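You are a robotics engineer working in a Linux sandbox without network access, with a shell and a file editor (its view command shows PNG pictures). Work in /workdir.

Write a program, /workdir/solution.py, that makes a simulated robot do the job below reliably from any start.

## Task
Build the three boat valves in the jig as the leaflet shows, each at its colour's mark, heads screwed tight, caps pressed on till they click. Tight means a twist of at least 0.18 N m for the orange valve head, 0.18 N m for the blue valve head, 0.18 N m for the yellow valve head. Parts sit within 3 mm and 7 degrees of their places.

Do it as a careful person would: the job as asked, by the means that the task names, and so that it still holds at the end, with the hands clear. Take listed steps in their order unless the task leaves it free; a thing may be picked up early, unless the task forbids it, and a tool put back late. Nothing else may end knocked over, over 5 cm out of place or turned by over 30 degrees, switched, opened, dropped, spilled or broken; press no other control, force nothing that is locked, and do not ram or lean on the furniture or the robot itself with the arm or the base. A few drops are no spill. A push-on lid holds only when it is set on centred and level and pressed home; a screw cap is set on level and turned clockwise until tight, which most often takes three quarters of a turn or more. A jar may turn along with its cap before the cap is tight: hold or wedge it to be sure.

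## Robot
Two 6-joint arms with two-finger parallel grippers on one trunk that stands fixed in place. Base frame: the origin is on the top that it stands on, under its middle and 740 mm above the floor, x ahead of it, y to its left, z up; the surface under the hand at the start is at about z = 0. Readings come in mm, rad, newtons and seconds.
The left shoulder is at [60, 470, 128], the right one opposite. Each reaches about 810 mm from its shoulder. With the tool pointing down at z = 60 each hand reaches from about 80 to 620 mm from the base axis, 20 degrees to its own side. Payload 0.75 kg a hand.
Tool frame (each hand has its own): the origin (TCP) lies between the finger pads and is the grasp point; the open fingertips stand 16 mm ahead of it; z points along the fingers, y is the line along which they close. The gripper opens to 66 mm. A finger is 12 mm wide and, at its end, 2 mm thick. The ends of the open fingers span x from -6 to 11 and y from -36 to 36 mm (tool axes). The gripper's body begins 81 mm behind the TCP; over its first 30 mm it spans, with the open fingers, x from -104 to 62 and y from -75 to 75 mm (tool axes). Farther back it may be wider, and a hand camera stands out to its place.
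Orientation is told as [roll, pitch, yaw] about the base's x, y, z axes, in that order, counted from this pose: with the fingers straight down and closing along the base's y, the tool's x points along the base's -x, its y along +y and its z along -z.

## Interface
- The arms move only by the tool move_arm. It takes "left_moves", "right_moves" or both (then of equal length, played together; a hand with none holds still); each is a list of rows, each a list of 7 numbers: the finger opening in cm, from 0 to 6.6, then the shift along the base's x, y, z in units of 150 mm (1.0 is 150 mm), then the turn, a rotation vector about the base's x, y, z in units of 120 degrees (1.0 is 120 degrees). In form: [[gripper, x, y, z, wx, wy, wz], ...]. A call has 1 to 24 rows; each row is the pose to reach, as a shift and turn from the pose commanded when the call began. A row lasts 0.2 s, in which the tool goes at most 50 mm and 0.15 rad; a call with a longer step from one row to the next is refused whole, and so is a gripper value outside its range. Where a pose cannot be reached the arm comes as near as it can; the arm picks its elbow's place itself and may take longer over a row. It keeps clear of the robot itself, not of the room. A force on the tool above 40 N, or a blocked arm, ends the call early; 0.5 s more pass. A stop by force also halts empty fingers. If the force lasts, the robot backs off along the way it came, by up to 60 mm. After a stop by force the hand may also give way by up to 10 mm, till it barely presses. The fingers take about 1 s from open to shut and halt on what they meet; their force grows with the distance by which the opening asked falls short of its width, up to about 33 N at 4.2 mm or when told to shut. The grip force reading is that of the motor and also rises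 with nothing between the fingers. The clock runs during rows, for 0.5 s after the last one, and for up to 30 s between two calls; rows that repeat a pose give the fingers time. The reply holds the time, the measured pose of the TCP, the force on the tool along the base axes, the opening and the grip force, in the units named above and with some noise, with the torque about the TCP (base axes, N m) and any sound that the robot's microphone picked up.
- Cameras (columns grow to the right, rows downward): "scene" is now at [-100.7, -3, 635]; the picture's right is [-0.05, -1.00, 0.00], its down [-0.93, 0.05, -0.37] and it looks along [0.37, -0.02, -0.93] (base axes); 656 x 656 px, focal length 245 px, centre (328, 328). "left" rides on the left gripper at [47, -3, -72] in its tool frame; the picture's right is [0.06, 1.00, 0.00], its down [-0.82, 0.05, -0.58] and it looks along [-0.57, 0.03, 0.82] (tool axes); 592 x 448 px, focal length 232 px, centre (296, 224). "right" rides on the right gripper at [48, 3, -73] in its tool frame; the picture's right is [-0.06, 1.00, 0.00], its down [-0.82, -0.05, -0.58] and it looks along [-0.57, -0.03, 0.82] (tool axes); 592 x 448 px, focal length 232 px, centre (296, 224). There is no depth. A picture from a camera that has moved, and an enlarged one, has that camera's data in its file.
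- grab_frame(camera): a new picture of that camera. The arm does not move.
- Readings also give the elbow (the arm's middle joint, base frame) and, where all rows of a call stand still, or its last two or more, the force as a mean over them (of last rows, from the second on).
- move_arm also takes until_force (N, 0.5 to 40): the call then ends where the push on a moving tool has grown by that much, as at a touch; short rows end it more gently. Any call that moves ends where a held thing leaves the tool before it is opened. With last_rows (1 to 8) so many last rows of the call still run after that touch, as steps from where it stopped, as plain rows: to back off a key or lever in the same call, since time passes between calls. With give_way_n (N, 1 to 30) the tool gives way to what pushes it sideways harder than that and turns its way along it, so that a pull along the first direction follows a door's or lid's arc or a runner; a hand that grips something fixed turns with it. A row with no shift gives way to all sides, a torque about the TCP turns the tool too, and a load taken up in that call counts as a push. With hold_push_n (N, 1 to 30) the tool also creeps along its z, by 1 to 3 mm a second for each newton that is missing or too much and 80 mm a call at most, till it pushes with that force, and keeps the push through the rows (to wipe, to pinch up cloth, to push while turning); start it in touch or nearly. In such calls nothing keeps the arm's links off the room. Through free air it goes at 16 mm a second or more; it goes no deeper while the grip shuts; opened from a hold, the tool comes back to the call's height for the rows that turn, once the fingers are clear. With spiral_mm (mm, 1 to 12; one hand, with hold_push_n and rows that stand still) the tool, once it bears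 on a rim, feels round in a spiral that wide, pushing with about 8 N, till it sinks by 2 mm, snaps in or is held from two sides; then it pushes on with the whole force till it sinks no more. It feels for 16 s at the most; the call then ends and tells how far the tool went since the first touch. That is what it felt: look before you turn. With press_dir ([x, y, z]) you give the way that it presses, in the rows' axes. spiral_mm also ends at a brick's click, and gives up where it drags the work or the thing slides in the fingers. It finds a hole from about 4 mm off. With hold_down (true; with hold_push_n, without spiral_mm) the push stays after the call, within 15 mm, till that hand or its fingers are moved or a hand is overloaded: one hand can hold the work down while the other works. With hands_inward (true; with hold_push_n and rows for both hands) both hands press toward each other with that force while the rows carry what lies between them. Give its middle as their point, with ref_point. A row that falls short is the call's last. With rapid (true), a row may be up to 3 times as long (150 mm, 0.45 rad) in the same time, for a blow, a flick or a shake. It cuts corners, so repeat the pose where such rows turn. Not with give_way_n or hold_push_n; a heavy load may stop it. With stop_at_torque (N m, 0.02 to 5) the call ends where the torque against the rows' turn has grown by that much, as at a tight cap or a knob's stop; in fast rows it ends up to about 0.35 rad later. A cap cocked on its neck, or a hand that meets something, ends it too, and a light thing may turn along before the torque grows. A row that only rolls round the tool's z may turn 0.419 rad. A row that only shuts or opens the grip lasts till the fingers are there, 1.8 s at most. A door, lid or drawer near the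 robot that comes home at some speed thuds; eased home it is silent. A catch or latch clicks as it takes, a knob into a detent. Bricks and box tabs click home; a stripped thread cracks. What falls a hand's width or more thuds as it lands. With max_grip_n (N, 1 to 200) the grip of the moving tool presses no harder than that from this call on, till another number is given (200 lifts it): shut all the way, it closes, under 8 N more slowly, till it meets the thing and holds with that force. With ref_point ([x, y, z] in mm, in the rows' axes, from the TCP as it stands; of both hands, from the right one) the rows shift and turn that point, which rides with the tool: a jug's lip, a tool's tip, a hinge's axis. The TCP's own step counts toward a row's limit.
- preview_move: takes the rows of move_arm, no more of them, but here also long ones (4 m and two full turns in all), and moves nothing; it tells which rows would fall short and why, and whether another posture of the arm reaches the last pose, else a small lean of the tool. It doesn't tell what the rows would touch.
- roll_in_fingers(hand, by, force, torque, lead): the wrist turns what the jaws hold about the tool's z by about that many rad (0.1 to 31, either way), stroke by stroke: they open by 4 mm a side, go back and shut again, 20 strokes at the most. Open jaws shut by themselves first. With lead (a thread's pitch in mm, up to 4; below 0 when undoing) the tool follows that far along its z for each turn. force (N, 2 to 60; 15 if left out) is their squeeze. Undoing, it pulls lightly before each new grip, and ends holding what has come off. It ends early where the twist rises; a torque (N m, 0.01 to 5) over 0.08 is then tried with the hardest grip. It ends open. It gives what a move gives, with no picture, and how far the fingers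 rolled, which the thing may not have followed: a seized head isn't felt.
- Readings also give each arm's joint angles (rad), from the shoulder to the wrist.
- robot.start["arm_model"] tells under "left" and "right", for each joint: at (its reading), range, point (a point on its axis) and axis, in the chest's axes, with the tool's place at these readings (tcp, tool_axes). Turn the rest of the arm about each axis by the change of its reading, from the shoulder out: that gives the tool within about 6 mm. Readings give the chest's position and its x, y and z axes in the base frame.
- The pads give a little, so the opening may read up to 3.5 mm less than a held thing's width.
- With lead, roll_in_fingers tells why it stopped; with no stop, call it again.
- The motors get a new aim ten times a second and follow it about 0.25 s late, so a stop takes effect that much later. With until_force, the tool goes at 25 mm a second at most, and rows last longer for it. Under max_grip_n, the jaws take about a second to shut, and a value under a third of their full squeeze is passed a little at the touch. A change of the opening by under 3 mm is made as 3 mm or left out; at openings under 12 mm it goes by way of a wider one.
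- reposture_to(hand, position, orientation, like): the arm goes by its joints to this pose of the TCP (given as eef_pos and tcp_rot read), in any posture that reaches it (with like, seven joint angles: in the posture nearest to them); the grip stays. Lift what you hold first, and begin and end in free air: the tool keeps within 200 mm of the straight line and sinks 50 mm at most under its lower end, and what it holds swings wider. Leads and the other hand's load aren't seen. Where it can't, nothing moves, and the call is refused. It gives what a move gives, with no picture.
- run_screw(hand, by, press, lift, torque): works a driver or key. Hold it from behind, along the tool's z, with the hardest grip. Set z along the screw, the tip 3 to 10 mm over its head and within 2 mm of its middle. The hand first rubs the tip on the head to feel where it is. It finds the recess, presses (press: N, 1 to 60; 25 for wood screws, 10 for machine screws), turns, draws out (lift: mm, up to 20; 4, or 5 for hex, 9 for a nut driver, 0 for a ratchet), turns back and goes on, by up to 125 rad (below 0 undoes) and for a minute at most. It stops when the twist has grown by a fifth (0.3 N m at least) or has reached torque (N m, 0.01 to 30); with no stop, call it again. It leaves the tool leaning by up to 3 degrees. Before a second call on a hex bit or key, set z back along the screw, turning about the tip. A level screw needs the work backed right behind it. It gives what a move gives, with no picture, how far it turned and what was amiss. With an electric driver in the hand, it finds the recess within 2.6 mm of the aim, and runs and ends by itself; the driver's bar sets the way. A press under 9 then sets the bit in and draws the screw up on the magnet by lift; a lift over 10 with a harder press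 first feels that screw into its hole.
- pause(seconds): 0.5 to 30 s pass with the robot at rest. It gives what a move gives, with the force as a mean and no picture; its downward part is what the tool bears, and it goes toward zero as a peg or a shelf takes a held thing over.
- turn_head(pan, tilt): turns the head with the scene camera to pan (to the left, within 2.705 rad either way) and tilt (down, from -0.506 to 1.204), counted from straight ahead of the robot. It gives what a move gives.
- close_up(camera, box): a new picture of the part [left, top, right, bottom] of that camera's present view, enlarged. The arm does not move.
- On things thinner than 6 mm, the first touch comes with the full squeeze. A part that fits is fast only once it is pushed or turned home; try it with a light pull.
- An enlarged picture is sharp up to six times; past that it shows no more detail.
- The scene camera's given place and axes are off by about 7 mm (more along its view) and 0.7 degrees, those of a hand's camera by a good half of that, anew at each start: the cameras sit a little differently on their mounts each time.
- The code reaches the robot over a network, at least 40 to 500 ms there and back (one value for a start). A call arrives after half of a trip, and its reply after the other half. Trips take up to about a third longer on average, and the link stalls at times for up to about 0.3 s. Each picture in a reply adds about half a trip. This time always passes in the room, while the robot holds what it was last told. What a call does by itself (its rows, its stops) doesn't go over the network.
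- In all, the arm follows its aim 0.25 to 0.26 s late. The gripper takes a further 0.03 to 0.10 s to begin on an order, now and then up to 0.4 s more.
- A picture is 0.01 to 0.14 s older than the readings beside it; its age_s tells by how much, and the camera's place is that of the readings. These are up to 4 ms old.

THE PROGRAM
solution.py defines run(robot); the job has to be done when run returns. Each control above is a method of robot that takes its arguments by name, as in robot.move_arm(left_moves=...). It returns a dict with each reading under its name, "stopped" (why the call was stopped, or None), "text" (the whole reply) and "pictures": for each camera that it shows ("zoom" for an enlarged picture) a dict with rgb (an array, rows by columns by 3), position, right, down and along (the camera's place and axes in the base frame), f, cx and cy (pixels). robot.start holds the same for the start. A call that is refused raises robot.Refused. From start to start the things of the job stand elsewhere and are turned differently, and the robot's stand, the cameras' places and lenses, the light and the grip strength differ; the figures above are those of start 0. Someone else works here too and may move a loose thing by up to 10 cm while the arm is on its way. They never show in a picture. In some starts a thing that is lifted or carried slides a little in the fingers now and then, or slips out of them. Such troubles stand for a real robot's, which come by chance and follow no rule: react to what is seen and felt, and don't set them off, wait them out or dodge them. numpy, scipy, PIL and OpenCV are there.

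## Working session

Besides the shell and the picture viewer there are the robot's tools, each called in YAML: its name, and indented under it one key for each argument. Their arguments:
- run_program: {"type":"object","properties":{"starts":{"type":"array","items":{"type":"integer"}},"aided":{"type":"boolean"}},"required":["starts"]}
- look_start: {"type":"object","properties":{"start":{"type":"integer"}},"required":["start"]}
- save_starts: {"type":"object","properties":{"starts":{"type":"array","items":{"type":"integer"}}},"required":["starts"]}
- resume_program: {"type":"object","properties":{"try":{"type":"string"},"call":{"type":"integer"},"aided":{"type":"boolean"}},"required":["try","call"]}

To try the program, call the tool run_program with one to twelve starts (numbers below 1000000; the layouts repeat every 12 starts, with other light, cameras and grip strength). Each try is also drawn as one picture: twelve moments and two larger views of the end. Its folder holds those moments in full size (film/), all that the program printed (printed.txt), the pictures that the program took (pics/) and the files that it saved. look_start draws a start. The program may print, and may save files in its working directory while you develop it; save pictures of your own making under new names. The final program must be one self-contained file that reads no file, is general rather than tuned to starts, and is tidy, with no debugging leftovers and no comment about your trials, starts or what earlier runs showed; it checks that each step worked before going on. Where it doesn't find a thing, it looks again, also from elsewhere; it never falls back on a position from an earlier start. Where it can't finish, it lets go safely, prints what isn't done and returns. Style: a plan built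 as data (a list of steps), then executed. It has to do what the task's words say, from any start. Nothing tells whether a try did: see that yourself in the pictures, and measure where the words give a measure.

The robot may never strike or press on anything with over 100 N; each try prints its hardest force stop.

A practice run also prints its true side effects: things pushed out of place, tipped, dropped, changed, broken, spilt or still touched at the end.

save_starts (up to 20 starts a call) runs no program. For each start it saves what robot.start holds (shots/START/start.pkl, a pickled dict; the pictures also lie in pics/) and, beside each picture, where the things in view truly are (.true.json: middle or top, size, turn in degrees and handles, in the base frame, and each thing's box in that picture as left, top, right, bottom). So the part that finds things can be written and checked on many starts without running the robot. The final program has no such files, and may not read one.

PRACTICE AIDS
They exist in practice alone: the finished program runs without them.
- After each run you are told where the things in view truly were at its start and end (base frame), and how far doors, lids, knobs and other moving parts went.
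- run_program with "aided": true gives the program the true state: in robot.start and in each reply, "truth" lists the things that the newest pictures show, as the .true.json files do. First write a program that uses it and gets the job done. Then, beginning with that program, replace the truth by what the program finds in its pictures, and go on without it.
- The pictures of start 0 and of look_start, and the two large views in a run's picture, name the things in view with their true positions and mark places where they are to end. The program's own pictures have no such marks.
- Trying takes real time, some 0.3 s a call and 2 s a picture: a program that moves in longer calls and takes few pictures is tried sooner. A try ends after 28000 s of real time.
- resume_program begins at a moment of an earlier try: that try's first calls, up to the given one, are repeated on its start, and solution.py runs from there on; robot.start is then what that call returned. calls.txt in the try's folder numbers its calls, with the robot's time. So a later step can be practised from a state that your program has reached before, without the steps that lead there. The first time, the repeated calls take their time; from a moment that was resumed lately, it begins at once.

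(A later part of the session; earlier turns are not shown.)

```bash
cd /workdir && cat src/c_arm.py && cat src/d_room.py
```

```text
# ------------------------------------------------------------------ one arm

JOINTS = [0, 1, 3, 4, 5, 6]
OPEN = 66.0
ROW_UNITS = np.repeat([150, 120 * DEG], 3)
PLAY = np.array([3.0, 11.0, 6.0, 2.2, 1.5, 1.5]) / 1000        # half the lag that friction can hold
STIFFNESS = np.array([300.0, 345.0, 355.0, 76.0, 76.0, 9.5]) * 1000
SMALLEST_TURN = np.array([0.8, 0.8, 0.8, 1.5, 1.0, 3.0]) / 1000
STRAIGHTEST_ELBOW = 0.5
IDLE_PUSH = 1.5                                                # what the force reads on the way down in free air


def between(one, other, share):
    axes = turn(share * turn_of(other[:3, :3] @ one[:3, :3].T)) @ one[:3, :3]
    return frame(one[:3, 3] + share * (other[:3, 3] - one[:3, 3]), axes)


def gap(one, other):
    """The shift and the turn, in base axes, from one pose to the other."""
    return np.r_[other[:3, 3] - one[:3, 3], turn_of(other[:3, :3] @ one[:3, :3].T)]


class Arm:
    """An arm's kinematics, corrected by calibration, and moves that allow for its joints' friction."""

    def __init__(self, robot, side):
        self.robot, self.side = robot, side
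        model, chest = robot.start["arm_model"][side], np.array(robot.start["chest position"])
        self.zero, self.limits = np.array(model["at"])[JOINTS], np.array(model["range"])[JOINTS]
        self.pivots, axes = np.array(model["point"])[JOINTS] + chest, np.array(model["axis"])[JOINTS]
        self.axes = axes / np.linalg.norm(axes, axis=1)[:, None]
        self.rest = frame(model["tcp"] + chest, Rotation.from_matrix(np.transpose(model["tool_axes"])).as_matrix())
        self.shoulder = self.pivots[0, :2]
        self.offsets, self.mount_error = np.zeros(6), np.zeros(6)
        self.opening, self.play, self.preload = OPEN, PLAY.copy(), np.zeros(6)
        self.part, self.held, self.clicked = None, np.eye(4), False
        self.clockwise = -np.sign(self.axes[5, 2])
        self.take(robot.start)
        self.aim = self.joints
        self.mount = inverse(self.forward(self.joints)) @ camera_of(robot.start["pictures"][side])

    def chain(self, joints):
        """The tool's pose and its Jacobian."""
        axes, place, columns = np.eye(3), np.zeros(3), []
        for axis, pivot, angle in zip(self.axes, self.pivots, joints - self.zero):
            columns.append((axes @ axis, axes @ pivot + place))
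            step = turn(axis * angle)
            axes, place = axes @ step, place + axes @ (pivot - step @ pivot)
        pose = frame(place, axes) @ self.rest
        spins, pivots = np.moveaxis(columns, 1, 0)
        return pose, np.c_[np.cross(spins, pose[:3, 3] - pivots), spins].T

    def forward(self, joints):
        return self.chain(joints)[0]

    def solve(self, pose, joints):
        """The joint angles near the given ones that give a pose, or None."""
        for _ in range(20):
            now, jacobian = self.chain(joints)
            step = np.linalg.lstsq(jacobian, gap(now, pose), rcond=None)[0]
            joints = joints + step / max(1.0, np.abs(step).max() / 0.4)
            if np.abs(step).max() < 1e-4:
                return joints
        return None

    def posture_near(self, tool, joints):
        """The joint readings near the given ones that truly put the tool at a pose."""
        found = self.solve(tool, joints + self.offsets)
        if found is None:
            raise Trouble(f"the {self.side} hand cannot reach there")
        return found - self.offsets

    def posture_for(self, tool):
        """The joint readings that truly put the tool at a pose, or None where that is out of easy reach."""
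        def bearing(pose):
            return np.arctan2(*(carry(pose, (0, 0, -200))[:2] - self.shoulder)[::-1])
        swing = wrap(bearing(tool) - bearing(self.rest))
        roll = yaw_of(tool) - yaw_of(self.rest) - swing
        guess = self.zero + (swing * self.axes[0, 2], 0, 0, 0, 0, roll * self.axes[5, 2])
        joints = self.solve(tool, guess)
        if joints is None:
            return None
        joints = wrap(joints - self.offsets)
        within = (joints > self.limits[:, 0] + 0.12) & (joints < self.limits[:, 1] - 0.12)
        return joints if within.all() and joints[2] > STRAIGHTEST_ELBOW and joints[4] > 0.3 else None

    def take(self, reply):
        """Takes in a reply. The TCP's place is read more finely than the joints, and refines them."""
        self.reply = reply
        self.clicked |= any(word in str(reply.get("heard")) for word in ("snap", "click"))
        joints = self.reading("joint angles")[JOINTS]
        pose, jacobian = self.chain(joints)
        self.joints = joints + np.linalg.pinv(jacobian[:3]) @ (self.reading("eef_pos") - pose[:3, 3])

    def reading(self, name):
        return np.array(self.reply[f"{self.side}_{name}"], float)

    @property
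    def tool(self):
        return self.forward(self.joints + self.offsets)

    @property
    def width(self):
        return float(self.reading("grip_width"))

    @property
    def bearing(self):
        """How hard the tool bears down on something."""
        return self.reading("contact_force")[2] - IDLE_PUSH

    def eye(self, joints):
        return self.forward(joints + self.offsets) @ self.mount @ nudge(self.mount_error)

    def send(self, aims, **options):
        """Plays joint aims as rows. Raises Stopped if the robot ends the move early."""
        for first in range(0, len(aims), 20):
            batch, origin = aims[first:first + 20], self.forward(self.aim)
            rows = [[self.opening / 10, *(gap(origin, self.forward(aim)) / ROW_UNITS)] for aim in batch]
            self.take(self.robot.move_arm(**{f"{self.side}_moves": np.array(rows).tolist()}, **options))
            self.aim = batch[-1]
            if self.reply["stopped"]:
                self.aim, self.preload = self.joints, np.zeros(6)
                raise Stopped(f"the {self.side} hand was stopped: {self.reply['stopped']}")

    def grip(self, opening, squeeze=200):
        """Opens or shuts the fingers, with the joints' aims eased so that the tool does not creep."""
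        aim, self.opening, self.preload = self.aim - self.preload, opening, np.zeros(6)
        self.send([aim] * 3, max_grip_n=squeeze)

    def follow(self, postures, pace=30.0, rests=1):
        """Goes through joint postures at up to pace mm a row. Each joint's aim leads it by the
        lag that its friction holds, which is learnt from the misses."""
        lag, before = self.aim - self.joints - self.preload, self.preload
        aims, last, preload = [self.aim], self.joints, self.preload
        for posture in postures:
            moving = np.abs(posture - last) > SMALLEST_TURN
            preload = np.where(moving, np.sign(posture - last) * self.play, preload)
            posture = np.where(moving, posture, last)
            start, end = last + lag + preload, posture + lag + preload
            size = np.abs(self.chain(last)[1] @ (posture - last)).reshape(2, 3)
            size = np.maximum(size, np.abs(self.chain(posture)[1] @ (posture - last)).reshape(2, 3))
            count = int(max(np.linalg.norm(size, axis=1) / (pace, 0.1))) + 1
            aims += [start + (end - start) * (k + 1) / count for k in range(count)]
            last = posture
        short = np.abs(last - self.joints).max() < 0.08
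        self.preload = preload
        self.send(aims[1:] + aims[-1:] * rests)
        if short:
            reversed_ = before * preload < 0
            self.play += 0.15 * reversed_ * np.sign(preload) * (last - self.joints)
            self.play = np.clip(self.play, 0.4 * PLAY, 2 * PLAY)
            self.preload = np.sign(preload) * self.play

    def slide(self, goal, **options):
        """Moves the tool along a straight line."""
        start, postures = self.tool, [self.joints]
        count = int(np.linalg.norm(gap(start, goal)[:3]) / 25) + 1
        for k in range(count):
            postures.append(self.posture_near(between(start, goal, (k + 1) / count), postures[-1]))
        self.follow(postures[1:], **options)

    def rise(self, height):
        self.slide(lifted(self.tool, height), rests=2)

    def press(self, goal, most, step=1.5, till_click=False):
        """Goes straight down to a pose in small steps, pushing with up to most newtons, and eases off.
        The aim leads the joints by as much as the push bends them, so the tool does not drift.
        Returns the height that is left."""
        def posture_at(height):
            return self.posture_near(lifted(goal, height), self.joints)
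        lag, push, moving, stalls = self.aim - self.joints, 0.0, 1.0, 0
        left = self.tool[2, 3] - goal[2, 3]
        track = []  # dev
        for _ in range(60):
            arrived = self.clicked if till_click else left < 2 and stalls > 2
            if arrived or left < 0.4 or self.bearing > most or push > most + 10:
                break
            stride, moving = (step, moving) if push else (min(step, left), 1.0)
            posture = posture_at(left - moving * stride)
            if not push:
                way = posture - self.joints
                preload = np.where(np.abs(way) > SMALLEST_TURN, np.sign(way) * self.play, self.preload)
                lag, self.preload = lag + 0.55 * (preload - self.preload), preload
            down = -self.chain(self.joints)[1][2]
            give = down @ (down / STIFFNESS)
            aim = posture + lag + down / STIFFNESS * (push + (1 - moving) * stride / give)
            self.send([(self.aim + aim) / 2, aim, aim])
            sunk = left - (self.tool[2, 3] - goal[2, 3])
            left, moving = left - sunk, np.clip(sunk / stride, 0, 1)
            if push or self.bearing > 2:
                push = max(push + (stride - sunk) / give, 0)
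                lag += 0.4 * (posture_at(left) - self.joints)
            else:
                lag += 0.7 * (posture - self.joints)
            stalls = stalls + 1 if moving < 0.25 and push else 0
            track.append("%.1f/%.0f/%.0f/%.1f" % (left, push, self.bearing, apart(goal, self.tool)))  # dev
        note("press", *track)
        if push > 1:
            self.send([self.joints + lag] * 2)
        return left

    def land(self, goal, within):
        """Comes down slowly on a pose, and again from above till friction lets the tool land close enough.
        Returns the height that is left."""
        for attempt in range(5):
            if attempt:
                self.rise(10)
            self.slide(lifted(goal, 6), pace=4)
            left = self.press(goal, 5)
            if apart(self.tool, goal) < within * (1 + 0.15 * attempt) and left > -1.5:
                break
        return left

    def roll(self, angle, pace=0.4, push=0, **options):
        """Turns the wrist clockwise by an angle, while the tool pushes down with push newtons.
        The turning shakes the other joints out of their friction's hold."""
        change, before = np.r_[np.zeros(5), self.clockwise * angle], self.joints
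        count = int(abs(angle) / pace) + 1
        if push:
            options["hold_push_n"] = push
        self.send([self.aim + change * min(k + 1, count) / count for k in range(count + 1)], **options)
        eased = -np.sign(self.chain(self.joints)[1][2]) if push else (self.preload + before - self.joints) / self.play
        self.preload = np.r_[np.clip(eased[:5], -1, 1), np.sign(change[5])] * self.play


# ------------------------------------------------------------------ calibration

class Calibration:
    """What is known of the joints' offsets, the cameras' mounts and the jig's place.
    Every fit of a thing in a picture adds to it."""

    def __init__(self, arms):
        arm_doubt = [0.03, 0.02, 0.02, 0.05, 0.05, 0.05, 5, 5, 7, 0.006, 0.006, 0.006]
        self.doubt = np.r_[arm_doubt * 2, 6, 6, 10, 0.012, 0.012, 0.012, 500, 500, 0.4, 1]
        self.root, self.state = np.diag(1 / self.doubt), np.zeros(34)
        self.scene_error, self.jig_place = self.state[24:30], self.state[30:]
        for arm, first in zip(arms, (0, 12)):
            arm.offsets, arm.mount_error = self.state[first:first + 6], self.state[first + 6:first + 12]

    @property
    def jig(self):
        return upright(*self.jig_place)

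    def learn(self, miss, fit, rows=slice(0, 6), noise=(0.3, 0.002)):
        """Adjusts the state so that miss(), the error of a fitted pose in its own axes, gets small.
        Returns whether the fit was plausible; if not, nothing changes."""
        spread = np.linalg.inv(fit.weight + 1e-4 * np.eye(6)) + np.diag(np.repeat(noise, 3) ** 2)
        whiten, known = np.linalg.inv(np.linalg.cholesky(spread[rows, rows])), self.state.copy()

        def misses(state):
            self.state[:] = state
            return np.r_[whiten @ miss()[rows], self.root @ (state - known)]
        result = least_squares(misses, known, x_scale=self.doubt, method="lm", max_nfev=300)
        plausible = result.cost < 25
        self.state[:] = result.x if plausible else known
        if plausible:
            self.root = np.linalg.qr(result.jac, mode="r")
        return plausible


# ------------------------------------------------------------------ what stands in the room

class Part:
    """A part, and how well it matched its picture. On a valve, seated tells that it was seen in its final place."""

    def __init__(self, kind, colour, pose, score):
        self.kind, self.colour, self.pose, self.score, self.seated = kind, colour, pose, score, False

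    def __str__(self):
        return f"{self.colour} {self.kind}"

    @property
    def pieces(self):
        return part_pieces(self.kind, self.colour)


def valve_pieces(parts):
    """The pieces of a valve as far as it is built. A part that has play, or is not yet seated,
    only hides what may lie behind it."""
    pieces = parts[0].pieces
    for part in parts[1:]:
        seat = SEAT[part.kind]
        if part.kind == "poppet":
            pieces.append((Piece(circles((7, NECK_TOP), (7, seat + HEIGHT["poppet"]))), None))
        elif part.seated:
            pieces += part_pieces(part.kind, part.colour, frame((0, 0, seat)))
        else:
            radius = RADIUS[part.kind] + 2
            pieces.append((Piece(circles((radius, seat), (radius, ENTRY[part.kind] + HEIGHT[part.kind]))), None))
    return sorted(pieces, key=lambda pair: pair[0].loops[-1][0, 2])


def hand_points(opening):
    """Points all over the hand, in the tool frame."""
    back = np.array([0, 5, 10, 16, 24, 34, 48, 70])[:, None]
    finger = np.vstack([tip + thick * TIP_THICK + back * (way[0], thick * EDGE_FRONT[1], -1)
                        for tip, way in ((TIP_FRONT, EDGE_FRONT), (TIP_BACK, EDGE_BACK)) for thick in (0, 1)])
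    finger = np.vstack([finger, (finger[8:16] + finger[24:]) / 2]) + (0, opening / 2, 0)
    body = np.mgrid[-104:62:8j, -75:75:7j, -171:-81:3j].reshape(3, -1).T
    camera = np.mgrid[25:70:3j, -22:22:3j, -56:-55].reshape(3, -1).T
    return np.vstack([finger, finger * (1, -1, 1), body, camera])


def part_points(kind):
    return np.vstack([piece.loops[0][::6] for piece in SHAPES[kind]])


class Room:
    """The things that a hand has to keep clear of."""

    LEAFLET_HALF, LEAFLET_DEPTH, LEAFLET_HEIGHT, LEAFLET_LEAN, RAIL_HEIGHT = 210, 195, 265, 0.45, 135
    TRUNK_LEAN = np.array([-0.2, 0.0, 1.0])

    def __init__(self, arms, calibration):
        self.calibration = calibration
        self.posts = [(*arm.shoulder, radius, top) for arm in arms for radius, top in ((125, 25), (85, 190))]
        self.posts.append((0, 0, 50, 30))
        self.loose, self.built, self.pocket_of = [], {colour: [] for colour in COLOURS}, {}
        self.leaflet, self.rail, self.misses = None, np.inf, []

    def pocket(self, colour):
        """The pose of a base that sits in this colour's pocket."""
        return self.calibration.jig @ upright(0, self.pocket_of[colour], JIG_FLOOR, np.pi / 2)

    @property
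    def parts(self):
        return sum(self.built.values(), self.loose)

    def add(self, parts):
        """Takes in parts that were seen, the surest first, unless their spot is taken.
        What a hand has looked for there in vain is less sure."""
        for part in sorted(parts, key=lambda part: -part.score):
            part.score -= 0.2 * sum(apart(part.pose, miss) < 12 for miss in self.misses)
            if all(apart(part.pose, other.pose) > 25 for other in self.loose):
                self.loose.append(part)

    def clearance(self, points, without=None):
        """The least distance from these points to anything but the table and one part."""
        parts = [part for part in self.parts if part is not without]
        posts = np.array(self.posts + [(*part.pose[:2, 3], piece.loops[0][0, 0] if index else RADIUS[part.kind],
                                        part.pose[2, 3] + piece.loops[-1][0, 2])
                                       for part in parts for index, piece in enumerate(SHAPES[part.kind])])
        height = points[:, 2]
        beside = np.linalg.norm(points[:, None, :2] - posts[:, :2], axis=2) - posts[:, 2]
        gaps = [np.maximum(beside, height[:, None] - posts[:, 3]).min(1),
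                np.maximum(self.rail - points[:, 0], height - self.RAIL_HEIGHT) - 10,
                np.linalg.norm(points - height[:, None] * self.TRUNK_LEAN, axis=1) - 40]
        if self.pocket_of:
            local = carry(inverse(self.calibration.jig), points)
            gaps.append(np.c_[np.abs(local[:, :2]) - JIG_HALF, height - JIG_TOP].max(1))
        if self.leaflet is not None:
            behind, aside, _ = carry(inverse(self.leaflet), points).T
            gaps.append(np.max([self.LEAFLET_LEAN * height - behind, behind - self.LEAFLET_DEPTH,
                                np.abs(aside) - self.LEAFLET_HALF, height - self.LEAFLET_HEIGHT], axis=0) - 10)
        return float(np.min(gaps))

    def on_free_table(self, place):
        """Whether a loose part could stand at a place."""
        point = np.array([[*place, 1.0]])
        fixed = [np.linalg.norm(place - post[:2]) > post[2] - 15 for post in np.array(self.posts)]
        inside_jig = (np.abs(carry(inverse(self.calibration.jig), point)[0, :2]) < JIG_HALF).all()
        behind_leaflet = False
        if self.leaflet is not None:
            behind, aside, _ = carry(inverse(self.leaflet), point)[0]
            behind_leaflet = behind > 0 and abs(aside) < self.LEAFLET_HALF + 0.2 * behind
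        return all(fixed) and not inside_jig and not behind_leaflet and -150 < place[0] < self.rail \
            and abs(place[1]) < 660
```

```bash
cd /workdir && cat src/f_work.py
```

```text
# ------------------------------------------------------------------ fetching parts

# How a part is held: its width there, the fingertips' height on it, the squeeze, and how far
# beside its axis the fingers meet. A seal is taken by its wall, so that it stays round.
Hold = namedtuple("Hold", "width tips squeeze aside")
HOLDS = {
    "base": Hold(34.8, 21.5, 25, 0.0),
    "poppet": Hold(12.0, 18.0, 15, 0.0),
    "seal": Hold(5.0, 4.0, 15, 21.0),
    "head": Hold(48.6, 3.5, 25, 0.0),
    "cap": Hold(35.0, 4.0, 12, 0.0),
}
PAD_MIDDLE = 2.8
HOVER = 60.0
LIKELY = {"base": 0.7, "poppet": 0.7, "seal": 0.6, "head": 0.7, "cap": 0.7}
TURNS = np.arange(-11, 13) * 15 * DEG


def tips_at(height, yaw, forward=PAD_MIDDLE):
    """The tool's pose with the fingertips this high over the origin."""
    return upright(0, 0, height, yaw) @ POINT_DOWN @ frame((-forward, 0, -TIP_AHEAD))


def grip_on(kind, yaw, lean=0.0, toward=0.0):
    """The tool's pose for holding a part that stands at the origin. With a lean, the fingers
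    point outward along the bearing toward."""
    hold = HOLDS[kind]
    tips = frame((0, 0, hold.tips + 6 * abs(np.sin(lean))), turn(lean * np.array([np.sin(toward), -np.cos(toward), 0])))
    return tips @ tips_at(0, yaw) @ frame((0, -hold.aside, 0))


def opening_for(kind):
    return min(HOLDS[kind].width + 18, OPEN)


def holds_on(arm):
    return arm.part is not None and abs(arm.width - HOLDS[arm.part.kind].width) < 3.5


def awkwardness(posture):
    return abs(posture[5]) + 10 * max(0.9 - posture[2], 0)


def cheapest(options):
    """The second item of the (cost, item) pair that costs least, or None."""
    return min(options, key=lambda option: option[0], default=(0, None))[1]


class Handler(Observer):
    """Moves the arms about the room, and picks parts up and puts them down."""

    def travel(self, arm, posture, **options):
        """Swings an arm to a posture, as low as there is room for."""
        points = hand_points(arm.opening)
        if arm.part:
            points = np.vstack([hand_points(arm.width), carry(arm.held, part_points(arm.part.kind))])

        def raised(joints, height):
            tool = lifted(arm.forward(joints + arm.offsets), height)
            for pull in (0, 0.06, 0.12, 0.2, 0.3):
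                found = arm.posture_for(frame((*(pull * (arm.shoulder - tool[:2, 3])), 0)) @ tool)
                if found is not None:
                    return np.r_[found[:5], joints[5] + wrap(found[5] - joints[5])]
            return joints

        def room_on(path):
            samples = np.vstack([np.linspace(a, b, int(np.abs(b - a).max() / 0.06) + 2)[1:]
                                 for a, b in zip([arm.joints] + path, path)])
            clouds = (carry(arm.forward(joints + arm.offsets), points) for joints in samples)
            return min(min(self.room.clearance(cloud), cloud[:, 2].min() - 28) for cloud in clouds)
        if posture is None:
            raise Trouble(f"the {arm.side} hand cannot reach there")
        best = None
        for height in (0, 30, 60, 110, 170):
            path = [raised(arm.joints, height), raised(posture, height), posture] if height else [posture]
            room = room_on(path)
            if best is None or room > best[0] + 2:
                best = room, path
            if room > 14:
                break
        note("travel", arm.side, "%.0f" % best[0], len(best[1]))
        arm.follow(best[1], pace=30 if arm.part else 40, **options)

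    def park(self, arm):
        posture = arm.posture_for(upright(*(arm.shoulder + (270, 0)), 230) @ POINT_DOWN)
        if np.abs(posture - arm.joints).max() > 0.1:
            self.travel(arm, posture)

    def make_way_for(self, arm):
        for other in self.arms:
            if other is not arm:
                self.park(other)

    def calibrate(self, arm):
        """Finds how the arm and its camera truly stand, from its own fingers and views of the jig."""
        if not self.learn_fingers(arm):
            raise Trouble(f"the {arm.side} camera does not show its fingers")
        sign, learnt = np.sign(arm.shoulder[1]), 0
        for x, y, z, yaw, lean in ((-30, 90, 190, -0.6, 0), (-20, 110, 100, 0.1, 0), (40, 170, 100, -2.0, 0),
                                   (0, 260, 130, -1.5, 0.5), (70, 140, 130, -2.9, 0.0), (-50, 150, 90, -0.9, 0)):
            view = self.calibration.jig @ upright(x, sign * y, z, sign * yaw) @ nudge([0, 0, 0, 0, -lean, 0]) @ POINT_DOWN
            for pull in np.arange(0, 0.5, 0.04):
                goal = frame((*(pull * (arm.shoulder - view[:2, 3])), 0)) @ view
                posture = arm.posture_for(goal)
                if posture is not None and self.room.clearance(carry(goal, hand_points(OPEN))) > 25:
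                    self.travel(arm, posture, rests=3)
                    shot = self.hand_shot(arm)
                    learnt += self.learn_jig(shot, jig_near(shot, self.calibration.jig, self.room.pocket_of))
                    break
        self.park(arm)
        if learnt < 3:
            raise Trouble(f"the {arm.side} hand could not be calibrated")

    def choose_grip(self, arm, part, leans=(0.0,)):
        """The roomiest grip on a standing part that the arm reaches, or None."""
        place, options = frame(part.pose[:3, 3]), []
        toward = np.arctan2(*(place[:2, 3] - arm.shoulder)[::-1])
        points = hand_points(opening_for(part.kind))
        for lean in leans:
            for yaw in toward + (np.array([0, np.pi]) if lean > 0.2 else TURNS):
                grip = grip_on(part.kind, yaw, lean, toward)
                posture = arm.posture_for(lifted(place @ grip, HOVER))
                room = 0 if posture is None else self.room.clearance(carry(place @ grip, points), part)
                if room > 2:
                    options.append((max(12 - room, 0) + 30 * lean + awkwardness(posture), grip))
        return cheapest(options)

    def pick(self, arm, part, grip):
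        hold = HOLDS[part.kind]

        def tool(height):
            return lifted(frame(part.pose[:3, 3]) @ grip, height)

        def look():
            if not self.measure_standing(self.hand_shot(arm), part):
                self.room.misses.append(part.pose)
                raise Trouble(f"the {part} is not where it was")
        self.make_way_for(arm)
        arm.opening = opening_for(part.kind)
        self.travel(arm, arm.posture_for(tool(HOVER)), rests=2)
        look()
        arm.slide(tool(max(HEIGHT[part.kind] - hold.tips + 8, 16)), rests=2)
        look()
        if arm.land(tool(0), 1.8) > 2.5:
            raise Trouble(f"the fingers do not get round the {part}")
        arm.grip(0.0, hold.squeeze)
        note("gripped", arm.width, arm.reading("grip_force"))
        arm.held = inverse(arm.tool) @ part.pose
        arm.held[1, 3] -= carry(arm.held, (0, 0, hold.tips))[1] - hold.aside
        arm.part = part
        if not holds_on(arm) or self.measure_held(self.hand_shot(arm), arm) > 6:
            arm.part = None
            raise Trouble(f"the fingers missed the {part}")
        note("tips", carry(inverse(arm.held), (PAD_MIDDLE, 0, TIP_AHEAD)))
        self.room.loose.remove(part)
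        arm.rise(48)

    def hover_held(self, arm, target, yaws, height):
        """Carries the held part to some height over a target, at the best of these turns."""
        points, options = hand_points(opening_for(arm.part.kind)), []
        for yaw in yaws:
            tool = target @ upright(0, 0, 0, yaw) @ inverse(arm.held)
            posture = arm.posture_for(lifted(tool, height + 12))
            room = 0 if posture is None else self.room.clearance(carry(lifted(tool, 12), points))
            if room > 2:
                options.append((max(12 - room, 0) + awkwardness(posture), tool))
        tool = cheapest(options)
        if tool is None:
            raise Trouble(f"there is no room to set the {arm.part} down")
        self.travel(arm, arm.posture_for(lifted(tool, height + 12)))
        arm.slide(lifted(tool, height), rests=2)

    @staticmethod
    def let_go(arm, pose):
        """Leaves the held part at a pose."""
        part, arm.part = arm.part, None
        part.pose = pose
        arm.grip(HOLDS[part.kind].width + 8)
        arm.rise(35)

    def free_spot(self, arms, kind):
        """The best place on the table for a part, within easy reach of these arms."""
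        options = []
        for place in np.mgrid[60:480:15.0, -400:401:15.0].reshape(2, -1).T:
            reach = max(np.linalg.norm(place - arm.shoulder) for arm in arms)
            if reach < 565:
                room = self.room.clearance(np.array([[*place, 1.0]])) - RADIUS[kind]
                if room > 12:
                    options.append((max(reach - 450, 0) + 4 * max(40 - room, 0) + abs(place[1]) / 10, upright(*place)))
        return cheapest(options)

    def put_down(self, arm, takers):
        """Stands the held part on the table where the takers reach it too."""
        part, shot = arm.part, self.table_shot((-100, 650), (-420, 420))
        shot.hide([Part(part.kind, part.colour, arm.tool @ arm.held, 1)])
        self.room.add(self.parts_in(shot, self.room.on_free_table))
        spot = self.free_spot([arm, *takers], part.kind)
        if spot is None:
            raise Trouble(f"there is no room to set the {part} down")
        self.hover_held(arm, spot, TURNS, 35)
        spot = spot @ upright(0, 0, 0, yaw_of(arm.tool @ arm.held))
        arm.slide(lifted(spot, 9) @ inverse(arm.held), pace=6)
        arm.press(lifted(spot, -4) @ inverse(arm.held), 5, 2.0)
        self.let_go(arm, on_table(arm.tool @ arm.held))
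        self.room.loose.append(part)

    def fitters(self, colour):
        """The arms that can work on a valve, the nearer first."""
        place = self.room.pocket(colour)[:2, 3]
        arms = sorted(self.arms, key=lambda arm: np.linalg.norm(arm.shoulder - place))
        return arms[:1] + [arm for arm in arms[1:] if np.linalg.norm(arm.shoulder - place) < 545]

    def look_around(self):
        """Looks over the table from many sides, with the arms in ever other places. Yields after each look."""
        for bearing in (0.0, 0.7, -0.7, 1.4, -1.4):
            for arm in self.arms:
                angle = -np.sign(arm.shoulder[1]) * bearing
                posture = arm.posture_for(upright(*arm.shoulder, 210, angle) @ frame((300, 0, 0)) @ POINT_DOWN)
                if posture is not None:
                    self.make_way_for(arm)
                    self.travel(arm, posture, rests=3)
                    self.room.add(self.parts_in(self.hand_shot(arm), self.room.on_free_table))
                    self.survey(afresh=False)
                    yield

    def candidates(self, kind, colour):
        """The loose parts that may serve for a valve. Searches while there is no likely one."""
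        def known():
            return [part for part in self.room.loose if part.kind == kind and part.colour in (colour, "white", "black")]

        def likely():
            return [part for part in known() if part.score > LIKELY[kind]]
        if not likely():
            for _ in self.look_around():
                if likely():
                    break
        if not known():
            raise Trouble(f"no {kind} for the {colour} valve is to be seen")
        return likely() or [max(known(), key=lambda part: part.score)]

    def fetch(self, kind, colour):
        """Picks up a part for a valve, handing it on by way of the table if need be. Returns the arm."""
        fitters = self.fitters(colour)
        parts = sorted(self.candidates(kind, colour), key=lambda part: np.linalg.norm(part.pose[:2, 3] - fitters[0].shoulder))
        for arms, leans in ((fitters, [0.0]), (self.arms, [0.0]), (self.arms, np.arange(5, 36, 5) * DEG)):
            for part, arm in ((part, arm) for part in parts for arm in arms):
                grip = self.choose_grip(arm, part, leans)
                if grip is not None:
                    self.pick(arm, part, grip)
                    if arms is fitters:
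                        return arm
                    self.put_down(arm, [] if arm in fitters else fitters[:1])
                    return self.fetch(kind, colour)
        raise Trouble(f"the {parts[0]} cannot be reached")


# ------------------------------------------------------------------ building

# How exactly a part has to be lined up, the steps in which it goes down, and the push that sets it on.
Setting = namedtuple("Setting", "within step push")
SETTINGS = {
    "base": Setting(1.2, 2.0, 7),
    "poppet": Setting(1.1, 2.5, 6),
    "seal": Setting(0.7, 1.2, 5),
    "head": Setting(0.7, 1.0, 6),
    "cap": Setting(1.2, 2.5, 7),
}
HOME_PUSH = 32.0
SCREW_PUSH = 5.0
TWIST = 0.3
WRIST_RANGE = 2.6


class Builder(Handler):
    """The steps of the leaflet."""

    def set_on(self, arm, colour, fussy):
        """Sets the held part on its valve, or a base into its pocket. When fussy, it will not
        do so with a part that has slid in the fingers."""
        part, kind = arm.part, arm.part.kind
        self.hover_held(arm, lifted(self.room.pocket(colour), ENTRY[kind]), [0, np.pi] if kind == "base" else TURNS, 16)
        shot = self.hand_shot(arm)
        if self.measure_held(shot, arm) > (1.2 if fussy else 5):
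            raise Trouble(f"the {part} has slid in the fingers")
        foot = self.measure_valve(shot, colour)
        spin = yaw_of(inverse(foot) @ part.pose)
        foot = foot @ upright(0, 0, 0, spin - wrap(spin, np.pi) if kind == "base" else spin)

        def tool(height):
            return foot @ frame((0, 0, height)) @ inverse(arm.held)
        arm.land(tool(ENTRY[kind] + 2), SETTINGS[kind].within)
        arm.clicked = False
        left = arm.press(tool(REST[kind] - 1), SETTINGS[kind].push, SETTINGS[kind].step)
        note("set", part, left)
        if left > 3.5:
            raise Trouble(f"the {part} does not go into place")
        self.let_go(arm, lifted(self.room.pocket(colour), REST[kind]))
        self.room.built[colour].append(part)
        part.seated = kind == "cap" and arm.clicked

    def hover_empty(self, arm, colour, tool, opening):
        """Brings the empty hand to 20 mm over a pose that is given from a valve's foot."""
        self.make_way_for(arm)
        arm.opening = opening
        goal = frame(self.room.pocket(colour)[:3, 3]) @ tool
        if apart(arm.tool, goal) > 40:
            self.travel(arm, arm.posture_for(lifted(goal, 34)))
        else:
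            arm.follow([arm.posture_for(lifted(goal, 30))])
        arm.slide(lifted(goal, 20), rests=2)

    def inspect(self, arm, colour):
        """Looks at a valve from where the hand is, and from other sides before its newest part is given up.
        Returns the valve's foot and that part's pose over it, both in the base frame's axes."""
        built, foot = self.room.built[colour], None
        for attempt in range(3):
            if attempt:
                top = ENTRY[built[-1].kind] + HEIGHT[built[-1].kind]
                self.hover_empty(arm, colour, tips_at(top, self.across(arm, colour) + 2 * attempt - 3), 50)
            shot = self.hand_shot(arm)
            try:
                foot = self.measure_valve(shot, colour)
            except Trouble:
                continue
            top = self.measure_top(shot, colour, foot) if len(built) > 1 else np.eye(4)
            if top is not None:
                level = foot @ upright(0, 0, 0, -yaw_of(foot))
                top = inverse(level) @ foot @ top
                built[-1].pose = frame(self.room.pocket(colour)[:3, 3]) @ top
                return level, top
        if foot is None and len(built) > 1:
            raise Trouble(f"the {colour} valve is not in its pocket")
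        raise Trouble(f"the {built.pop()} is not where it was set")

    def across(self, arm, colour):
        """The turn at which the fingers stand in line with the arm's reach, over a valve."""
        return np.arctan2(*(self.room.pocket(colour)[:2, 3] - arm.shoulder)[::-1]) - arm.clockwise * np.pi / 2

    def check_seat(self, arm, colour):
        part = self.room.built[colour][-1]
        if self.inspect(arm, colour)[1][2, 3] > SEAT[part.kind] + 6:
            raise Trouble(f"the {part} has not dropped into place")
        part.seated = True

    def seat_seal(self, arm, colour):
        """Presses the seal down the neck with both fingertips, along its slant if it hangs askew."""
        seal, yaw = self.room.built[colour][-1], self.across(arm, colour)
        for _ in range(8):
            self.hover_empty(arm, colour, tips_at(REST["seal"] + HEIGHT["seal"], yaw), 39.0)
            foot, ring = self.inspect(arm, colour)
            seal.seated = ring[2, 3] < SEAT["seal"] + 2.2 and tilt_of(ring) < 12 * DEG
            if seal.seated:
                return
            *aside, top = carry(ring, (0, 0, HEIGHT["seal"]))
            twist = wrap(np.arctan2(-aside[0], aside[1]) - yaw, np.pi)
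            note("seal", np.array(aside), top, twist / DEG)
            if np.hypot(*aside) > 1.4 and abs(twist) > 30 * DEG:
                yaw = self.across(arm, colour) + wrap(yaw + twist - self.across(arm, colour), np.pi)
                continue
            foot = foot @ frame((*np.multiply(aside, 0.45), 0))
            arm.land(foot @ tips_at(top + 21 * tilt_of(ring) + 2, yaw), 0.8)
            left = arm.press(foot @ tips_at(SEAT["seal"] + HEIGHT["seal"] - 1, yaw), HOME_PUSH)
            note("pushed", seal, left, arm.clicked)
            arm.rise(35)
        raise Trouble(f"the {colour} valve's seal does not go down")

    def press_cap(self, arm, colour):
        """Presses on the cap with both fingertips till it clicks."""
        cap, yaw = self.room.built[colour][-1], self.across(arm, colour)
        self.hover_empty(arm, colour, tips_at(REST["cap"] + HEIGHT["cap"], yaw), 14.0)
        foot, lid = self.inspect(arm, colour)
        if cap.seated:
            return
        foot = foot @ frame((*lid[:2, 3], 0))
        arm.slide(foot @ tips_at(lid[2, 3] + HEIGHT["cap"] + 7, yaw), pace=4)
        arm.clicked = False
        left = arm.press(foot @ tips_at(SEAT["cap"] + HEIGHT["cap"] - 4, yaw), HOME_PUSH, 2.0, till_click=True)
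        note("pushed", cap, left, arm.clicked)
        arm.rise(25)
        cap.seated = arm.clicked
        if not cap.seated:
            raise Trouble(f"the {cap} does not click")

    def screw_head(self, arm, colour):
        """Turns the head clockwise, stroke by stroke, till it is tight. The hand bears down meanwhile,
        which keeps the base in its pocket."""
        head, tips, idle = self.room.built[colour][-1], HOLDS["head"].tips, []
        self.hover_empty(arm, colour, tips_at(REST["head"] + tips + 10, self.across(arm, colour), 0), opening_for("head"))
        for _ in range(8):
            arm.roll(-WRIST_RANGE - arm.clockwise * arm.joints[5])
            foot, top = self.inspect(arm, colour)
            arm.land(foot @ tips_at(max(top[2, 3], SEAT["head"]) + tips + 1, yaw_of(arm.tool), 0), 1.2)
            arm.grip(0.0, 15)
            start = arm.joints[5]  # dev
            try:
                arm.roll(2 * WRIST_RANGE - 0.4, 0.13, SCREW_PUSH, stop_at_torque=0.12)
                idle.append(arm.reading("torque")[2])
                tight = False
            except Stopped:
                tight = apart(arm.tool, foot) < 3 and self.tighten(arm, np.median(idle) if idle else 0.07)
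            note("stroke", abs(arm.joints[5] - start), arm.tool[:3, 3] - foot[:3, 3], arm.reading("torque"), force(arm))
            arm.grip(opening_for("head"))
            arm.rise(25)
            if tight:
                head.seated = self.inspect(arm, colour)[1][2, 3] < SEAT["head"] + 2.5
                if head.seated:
                    return
        raise Trouble(f"the {head} does not screw down tight")

    @staticmethod
    def tighten(arm, idle):
        """Winds the wrist up against the head with the hardest grip. Returns whether the twist was reached."""
        arm.grip(0.0)
        width, twist = arm.width, 0.0
        for _ in range(24):
            arm.roll(0.04 if twist < 0.1 else 0.02, push=SCREW_PUSH)
            note("tighten %.3f %.2f %.2f %.1f" % (arm.aim[5] - arm.joints[5], arm.reading("torque")[2], idle, arm.width), arm.tool[:3, 3], force(arm))
            twist = arm.reading("torque")[2] - idle
            if twist > TWIST or arm.width < width - 0.8 or arm.clockwise * arm.joints[5] > WRIST_RANGE + 0.3:
                break
        arm.roll(-abs(arm.aim[5] - arm.joints[5]))
        return twist > TWIST

    def prepare(self):
        for arm in self.arms:
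            self.park(arm)
        self.find_jig()
        self.survey()
        for arm in self.arms:
            self.calibrate(arm)
        self.survey()

    def clear_hands(self):
        """Frees the hands and takes them out of the way."""
        for arm in self.arms:
            if holds_on(arm):
                arm.rise(20)
                self.put_down(arm, [])
            elif arm.tool[2, 3] < 150:
                arm.part = None
                arm.grip(min(arm.width + 8, OPEN))
                arm.rise(40)
            arm.part = None
            self.park(arm)

    def carry_out(self, step):
        """Does one step of the plan, trying again after trouble. Returns whether it is done."""
        built = self.room.built[step.colour]
        for attempt in range(6):
            checkpoint(self)
            try:
                if attempt:
                    self.clear_hands()
                    self.survey()
                arm = self.fitters(step.colour)[0]
                if step.kind not in [part.kind for part in built]:
                    arm = self.fetch(step.kind, step.colour)
                    self.set_on(arm, step.colour, fussy=attempt < 3)
                step.finish(self, arm, step.colour)
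                return True
            except Trouble as trouble:
                print(f"{step.colour} {step.kind}: {trouble}")
        return False


Step = namedtuple("Step", "kind colour finish")
PLAN = [Step(kind, colour, finish)
        for kind, finish in (("base", Builder.check_seat), ("poppet", Builder.check_seat), ("seal", Builder.seat_seal),
                             ("head", Builder.screw_head), ("cap", Builder.press_cap))
        for colour in COLOURS]
```

```bash
cd /workdir && cat src/e_look.py && cat src/z_dev.py && cat ck.py
```

```text
# ------------------------------------------------------------------ looking

KINDS_OF = {**{colour: ("base", "head", "cap") for colour in COLOURS}, "white": ("poppet",), "black": ("seal",)}


def spin_doubt(part, doubt):
    """Only a base shows how it is turned."""
    return doubt if part.kind == "base" else 1e-3


class Observer:
    """Takes pictures, and keeps the calibration and the room up to date from them."""

    def __init__(self, robot):
        self.robot = robot
        self.arms = [Arm(robot, side) for side in ("left", "right")]
        self.calibration = Calibration(self.arms)
        self.room = Room(self.arms, self.calibration)
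        self.balance, self.overview = {}, None

    def shot(self, name, picture, camera_now):
        shot = Shot(picture, camera_now, self.balance.get(name))
        self.balance[name] = shot.balance
        return shot

    def scene_shot(self, box=None):
        reply = self.robot.close_up(camera="scene", box=box) if box else self.robot.grab_frame(camera="scene")
        picture = reply["pictures"]["zoom" if box else "scene"]
        return self.shot("scene", picture, lambda: camera_of(picture) @ nudge(self.calibration.scene_error))

    def table_shot(self, xs, ys):
        """An enlarged picture of a part of the table."""
        pixels, size = self.overview.project([(x, y, 0) for x in xs for y in ys]), self.overview.size
        half = min(np.ptp(pixels, axis=0).max() / 2, size.min() / 2)
        middle = np.clip((pixels.min(0) + pixels.max(0)) / 2, half, size - half)
        return self.scene_shot([int(value) for value in (*(middle - half), *(middle + half))])

    def hand_shot(self, arm, hide_fingers=True):
        picture = self.robot.grab_frame(camera=arm.side)["pictures"][arm.side]
        joints = arm.solve(camera_of(picture) @ inverse(arm.mount), arm.joints)
        arm.joints = joints = arm.joints if joints is None else joints
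        shot = self.shot(arm.side, picture, lambda: arm.eye(joints))
        for loop in finger_outlines(arm.width) if hide_fingers else ():
            shot.block(shot.project(loop, arm.tool))
        return shot

    def learn(self, shot, fit, true_pose, **options):
        """Calibrates on a thing fitted in a shot; true_pose(seen) tells where it must be.
        Returns where the thing is now seen, or None if the fit is not plausible."""
        relative = inverse(shot.camera) @ fit.pose

        def miss():
            seen = shot.camera_now() @ relative
            return change_of(inverse(seen) @ true_pose(seen))
        plausible = self.calibration.learn(miss, fit, **options)
        shot.camera = shot.camera_now()
        return shot.camera @ relative if plausible else None

    def learn_jig(self, shot, guess):
        """Calibrates on the jig in a shot. Returns whether it was seen."""
        fit = shot.fit(jig_pieces(self.room.pocket_of), guess, [30, 30, 30, 0.1, 0.1, 0.1], (14, 12, 8, 5, 3, 2, 2))
        trace("jig", shot, fit)
        return fit.support > 0.5 and fit.count > 60 and self.learn(shot, fit, lambda _: self.calibration.jig) is not None

    def learn_fingers(self, arm):
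        """Calibrates a hand's camera on its own fingers. Returns whether they were seen."""
        shot = self.hand_shot(arm, hide_fingers=False)
        fit = shot.fit(finger_edges(arm.width), arm.tool, [6, 6, 6, 0.006, 0.006, 0.006], (24, 16, 8, 4, 2))
        trace("fingers", shot, fit)
        return fit.support > 0.5 and self.learn(shot, fit, lambda _: arm.tool, noise=(0.1, 0.002)) is not None

    def find_jig(self):
        for tilt in (1.05, 1.2, 0.9):
            self.robot.turn_head(pan=0.0, tilt=tilt)
            self.overview = self.scene_shot()
            shot = self.table_shot((20, 700), (-330, 330))
            marks = marks_in(shot)
            if marks:
                pose, self.room.pocket_of = marks
                self.calibration.jig_place[:] = (*pose[:2, 3], 0, yaw_of(pose))
                if self.learn_jig(shot, pose):
                    self.overview.camera = self.overview.camera_now()
                    self.room.leaflet, self.room.rail = table_ends(self.overview)
                    return
        raise Trouble("the jig is not to be seen")

    @staticmethod
    def parts_in(shot, wanted):
        """The parts that stand on the table where wanted(place) allows."""
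        return [Part(kind, colour, pose, score) for colour, kinds in KINDS_OF.items()
                for score, kind, pose in shot.standing_parts(kinds, colour, wanted)]

    def survey(self, afresh=True):
        """Lists the loose parts that the scene camera sees."""
        if afresh:
            self.room.loose = []
        self.room.add([part for ys in ((170, 640), (-240, 240), (-640, -170))
                       for part in self.parts_in(self.table_shot((-100, 650), ys), self.room.on_free_table)])
        note("survey", [(str(p), np.round(p.pose[:2, 3]).tolist(), round(p.score, 2)) for p in self.room.loose])

    def measure_standing(self, shot, part):
        """Measures a part on the table in a hand's shot. Returns whether it is there."""
        score, pose = shot.match(part.kind, part.colour, part.pose, int(18 * shot.scale_at(part.pose[:3, 3])))
        fit = shot.fit(part.pieces, pose, [4, 4, 3, 0.03, 0.03, spin_doubt(part, 0.3)], (8, 5, 3, 2))
        trace("%.2f %s" % (score, part), shot, fit, part.pieces)
        if score < 0.5 or fit.support < 0.5:
            return False
        seen = self.learn(shot, fit, on_table, rows=slice(2, 5), noise=(1.0, 0.01))
        if seen is None:
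            return False
        fit = shot.fit(part.pieces, on_table(seen), [4, 4, 0.2, 0.003, 0.003, spin_doubt(part, 0.3)], (3, 2))
        part.pose = on_table(fit.pose)
        return True

    @staticmethod
    def measure_held(shot, arm):
        """Measures how a part sits in the fingers, and hides it in the shot.
        Returns how far it is from where it was taken to be."""
        part, before = arm.part, arm.held
        fit = shot.fit(part.pieces, arm.tool @ arm.held, [2, 2, 0.7, 0.008, 0.008, spin_doubt(part, 0.06)], (10, 6, 4, 2, 2))
        trace("held " + str(part), shot, fit, part.pieces)
        note("held change", gap(arm.held, inverse(arm.tool) @ fit.pose), arm.width)
        if fit.support < 0.45:
            return np.inf
        arm.held, part.pose = inverse(arm.tool) @ fit.pose, fit.pose
        shot.hide([part])
        return np.linalg.norm(gap(before, arm.held)[:3])

    def measure_valve(self, shot, colour):
        """Where a valve's foot is as this shot has it: that of its base, or else its pocket's floor."""
        built, clear = self.room.built[colour], shot.clear.copy()
        shot.hide(self.room.parts)
        fit = shot.fit(jig_pieces(self.room.pocket_of), self.calibration.jig, [4, 4, 2, 0.005, 0.005, 0.01], (10, 8, 5, 3, 2))
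        trace("jig", shot, fit)
        shot.clear = clear
        if fit.support < 0.5 or fit.count < 40:
            raise Trouble("the jig is not to be seen")
        foot = fit.pose @ inverse(self.calibration.jig) @ self.room.pocket(colour)
        note("jig off", gap(self.room.pocket(colour), foot))
        if not built:
            return foot
        pieces = valve_pieces(built)
        fit = shot.fit(pieces, foot, [1.5, 1.5, 0.1, 0.002, 0.002, 0.04], (6, 4, 3, 2))
        trace(colour + " base", shot, fit, pieces)
        note("base off", gap(foot, fit.pose))
        if fit.support < 0.45:
            raise Trouble(f"the {colour} valve does not look as it should")
        return fit.pose

    def measure_top(self, shot, colour, foot):
        """How the newest part sits on its valve, as a pose over the foot, or None if it is not there."""
        part = self.room.built[colour][-1]
        neck, fits = shot.outline(SHAPES["base"][-1], foot), []
        starts = [(height, 0, 0) for height in np.arange(SEAT[part.kind], ENTRY[part.kind] + 1, 4)]
        if part.kind == "seal":
            starts += [(REST["seal"] - 17 * tilt, tilt, way) for tilt in (0.14, 0.3) for way in np.arange(6) * 60 * DEG]
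        for height, tilt, way in starts:
            pose = guess = foot @ frame((0, 0, height), turn((tilt * np.sin(way), -tilt * np.cos(way), 0)))
            sway = 0.15 if part.kind == "seal" else 0.03
            for reaches in ((5, 3), (3, 2)):
                edges = shot.edges(part.pieces, pose)
                x, y, z = carry(inverse(foot) @ pose, edges.points).T
                seen = (z > NECK_TOP - 1) | (np.hypot(x, y) < 8)
                seen |= depth_inside(neck, shot.project(edges.points, pose)) < -2.5
                fit = shot.fit(Edges(*(rows[seen] for rows in edges)), guess, [0.5, 0.5, 4, sway, sway, 1e-3], reaches, pose)
                pose = fit.pose
            fits.append(fit)
        fit = max(fits, key=lambda fit: fit.support * min(fit.count, 90))
        trace("top " + str(part), shot, fit, part.pieces)
        note("top", (inverse(foot) @ fit.pose)[:3, 3], stack(foot[:3, 3]))
        return inverse(foot) @ fit.pose if fit.support > 0.45 else None


# ---- development wrapper
import pickle, time, traceback
from PIL import Image
np.set_printoptions(precision=2, suppress=True, linewidth=190)
LOG = []; DEV = {'n': 0, 'k': 0}
class Logged:
    def __init__(s, robot):
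        s.r = robot; s.start = robot.start; s.Refused = robot.Refused; s.truth = robot.start.get('truth'); s.last = robot.start; DEV['robot'] = s
    def __getattr__(s, name):
        def call(**kw):
            r = getattr(s.r, name)(**kw); DEV['n'] += 1
            if r.get('truth'): s.truth = r['truth']
            if 'time' in r: s.last = r
            for p in r.get('pictures', {}).values(): DEV['pic'] = p
            LOG.append(dict(n=DEV['n'], call=name, args=kw, reply={k: v for k, v in r.items() if k != 'pictures'}))
            if r.get('stopped'): note('STOPPED', r['stopped'])
            if 'time' in r:
                rest = r['text'].split('head pan, tilt:')[-1].split('\n')[1:]
                if rest: note('TEXT', rest)
            return r
        return call
def dump():
    if 'CK' not in globals(): pickle.dump(DEV['robot'].start, open('start.pkl', 'wb'))
    pickle.dump(LOG, open('log.pkl', 'wb')); pickle.dump(SHOTS, open('shots.pkl', 'wb'))
OUT = []
def print(*a):
    OUT.append(' '.join(str(x) for x in a)); open('notes.txt', 'a').write(OUT[-1] + '\n')
def note(*a):
    a = [x * [1, 1, 1, 1 / DEG, 1 / DEG, 1 / DEG] if isinstance(x, np.ndarray) and x.shape == (6,) else x for x in a]
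    print('[%d]' % DEV['n'], *a)
def trace(tag, shot, fit, pieces=None):
    DEV['k'] += 1
    extra = ''
    T = DEV['robot'].truth
    if T and pieces is not None:
        T = T['things'] if isinstance(T, dict) else T
        w = tag.split(); c = [t for t in T if t['name'].split()[0] == w[-2:][0] and t['name'].split()[-1] == w[-1]]
        if c:
            m = carry(fit.pose, (0, 0, HEIGHT[w[-1]] / 2)); t = min(c, key=lambda t: np.linalg.norm(t['centre'] - m))
            extra = 'TRUE %s yaw %s tilt %s err %s' % (t['centre'], t['yaw'], t.get('tilt'), m - t['centre'])
    note('#%d' % DEV['k'], tag, 'sup %.2f n %d' % (fit.support, fit.count), fit.pose[:3, 3], 'yaw %.1f tilt %.1f' % (yaw_of(fit.pose) / DEG, tilt_of(fit.pose) / DEG), extra)
    im = np.clip(shot.rgb * (0.6 + 0.4 * shot.clear[..., None]), 0, 255).astype(np.uint8)
    try:
        e = finger_edges(66) if tag == 'fingers' else shot.edges(pieces or jig_pieces(DEV['B'].room.pocket_of), fit.pose)
        for p in shot.project(e.points, fit.pose):
            if abs(p).max() < 3000: cv2.circle(im, (int(p[0] * 16 - 8), int(p[1] * 16 - 8)), 12, (255, 0, 255), -1, cv2.LINE_AA, 4)
    except Exception as x: print('trace', x)
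    Image.fromarray(im).save('t%03d.jpg' % DEV['k'], quality=88)
def show_state(B):
    for a in B.arms: print(a.side, 'offsets', a.offsets / DEG, 'mount', a.mount_error * [1, 1, 1, 57.3, 57.3, 57.3], 'play', a.play * 1000)
    print('scene', B.calibration.scene_error * [1, 1, 1, 57.3, 57.3, 57.3], 'jig', B.calibration.jig_place * [1, 1, 1, 57.3])
    print('leaflet', None if B.room.leaflet is None else (B.room.leaflet[:2, 3], round(yaw_of(B.room.leaflet) / DEG, 1)), 'rail', B.room.rail)
    print('loose', [(str(p), np.round(p.pose[:2, 3]).tolist()) for p in B.room.loose])

def checkpoint(B):
    d = dict(arms=[{k: v for k, v in a.__dict__.items() if k not in ('robot', 'part', 'reply')} for a in B.arms],
             parts=[a.part and a.part.__dict__ for a in B.arms], state=B.calibration.state, root=B.calibration.root,
             loose=[p.__dict__ for p in B.room.loose], built={c: [p.__dict__ for p in v] for c, v in B.room.built.items()},
             room={k: getattr(B.room, k) for k in ('pocket_of', 'leaflet', 'rail', 'misses')}, balance=B.balance, n=DEV['n'], k=DEV['k'],
             last={k: v for k, v in DEV['robot'].last.items() if k != 'pictures'},
             over=dict(camera=B.overview.camera, focal=B.overview.focal, centre=B.overview.centre, size=B.overview.size))
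    pickle.dump(d, open('ck_%d.pkl' % DEV['n'], 'wb'))
def restore(robot):
    import base64
    d = pickle.loads(base64.b64decode(CK)); B = Builder.__new__(Builder); B.robot = robot; B.arms = []
    def part(p):
        o = Part.__new__(Part); o.score = 1; o.seated = p['kind'] != 'seal' or p['pose'][2, 3] < 35; o.__dict__.update(p); return o
    for a, p in zip(d['arms'], d['parts']):
        A = Arm.__new__(Arm); A.__dict__.update(a); A.clicked = False; A.clockwise = -np.sign(A.axes[5, 2]); A.robot = robot; A.part = p and part(p); A.reply = d['last']; B.arms.append(A)
    B.calibration = Calibration(B.arms); B.calibration.state[:] = d['state']; B.calibration.root = d['root']
    B.room = Room(B.arms, B.calibration); B.room.__dict__.update(d['room']); B.room.loose = [part(p) for p in d['loose']]
    B.room.built = {c: [part(p) for p in v] for c, v in d['built'].items()}; B.balance = d['balance']
    B.overview = Shot.__new__(Shot); B.overview.__dict__.update(d['over']); DEV.update(n=d['n'], k=d['k'], B=B); robot.last = d['last']
    return B
def tr(kind, near):
    c = [t for t in DEV['robot'].truth if t['name'].endswith(kind)]
    if not c: return None
    t = min(c, key=lambda t: np.linalg.norm(np.array(t['centre'][:2]) - near[:2])); return t['centre'], t['tilt'], t['yaw'], t['foot_top_z']
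def force(arm):
    return arm.reading('mean force') if arm.side + '_mean force' in arm.reply else arm.reading('contact_force')
def stack(near):
    if not DEV['robot'].truth: return ''
    return [(t['name'].split()[-1], t['centre'], t['yaw'], t['tilt']) for t in DEV['robot'].truth if np.hypot(*(np.array(t['centre'][:2]) - near[:2])) < 30]
def history(first, side, near, kinds):
    for e in LOG:
        r = e['reply']
        if e['n'] > first and r.get('truth') and side + '_eef_pos' in r:
            print(e['n'], r[side + '_eef_pos'], r[side + '_grip_width'], r[side + '_grip_force'], r[side + '_contact_force'], r.get('heard') or '',
                  [(t['name'].split()[-1], t['centre'], t['tilt']) for t in r['truth'] if t['name'].split()[-1] in kinds and np.hypot(*(np.array(t['centre'][:2]) - near[:2])) < 30])
SHOTS = []
_hand_shot = Observer.hand_shot
def hand_shot_logged(self, arm, *a, **k):
    shot = _hand_shot(self, arm, *a, **k); p = DEV['pic']
    SHOTS.append(dict(n=DEV['n'], k=DEV['k'], png=cv2.imencode('.png', np.asarray(p['rgb'], np.uint8))[1], pic={k: p[k] for k in ('f', 'cx', 'cy')}, camera=shot.camera.copy(),
                      balance=shot.balance, tool=arm.tool, width=arm.width, side=arm.side, truth=DEV['robot'].truth, jig=self.calibration.jig, pocket_of=dict(self.room.pocket_of),
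                      part=arm.part and dict(arm.part.__dict__), held=arm.held.copy(), loose=[dict(p.__dict__) for p in self.room.loose],
                      built={c: [dict(p.__dict__) for p in v] for c, v in self.room.built.items()}))
    return shot
Observer.hand_shot = hand_shot_logged
import glob, base64, builtins, os
exec(''.join(open(f).read() for f in sorted(glob.glob('src/[a-f]_*.py')) + ['src/z_dev.py']))
print = builtins.print
def note(*a): pass
class Fake:
    start = {}; Refused = KeyError
def load(run, n):
    global CK
    CK = base64.b64encode(open('runs/%s/ck_%d.pkl' % (run, n), 'rb').read())
    return restore(Logged(Fake()))
def cks(run): return sorted(int(f.split('_')[-1][:-4]) for f in glob.glob('runs/%s/ck_*.pkl' % run))
```

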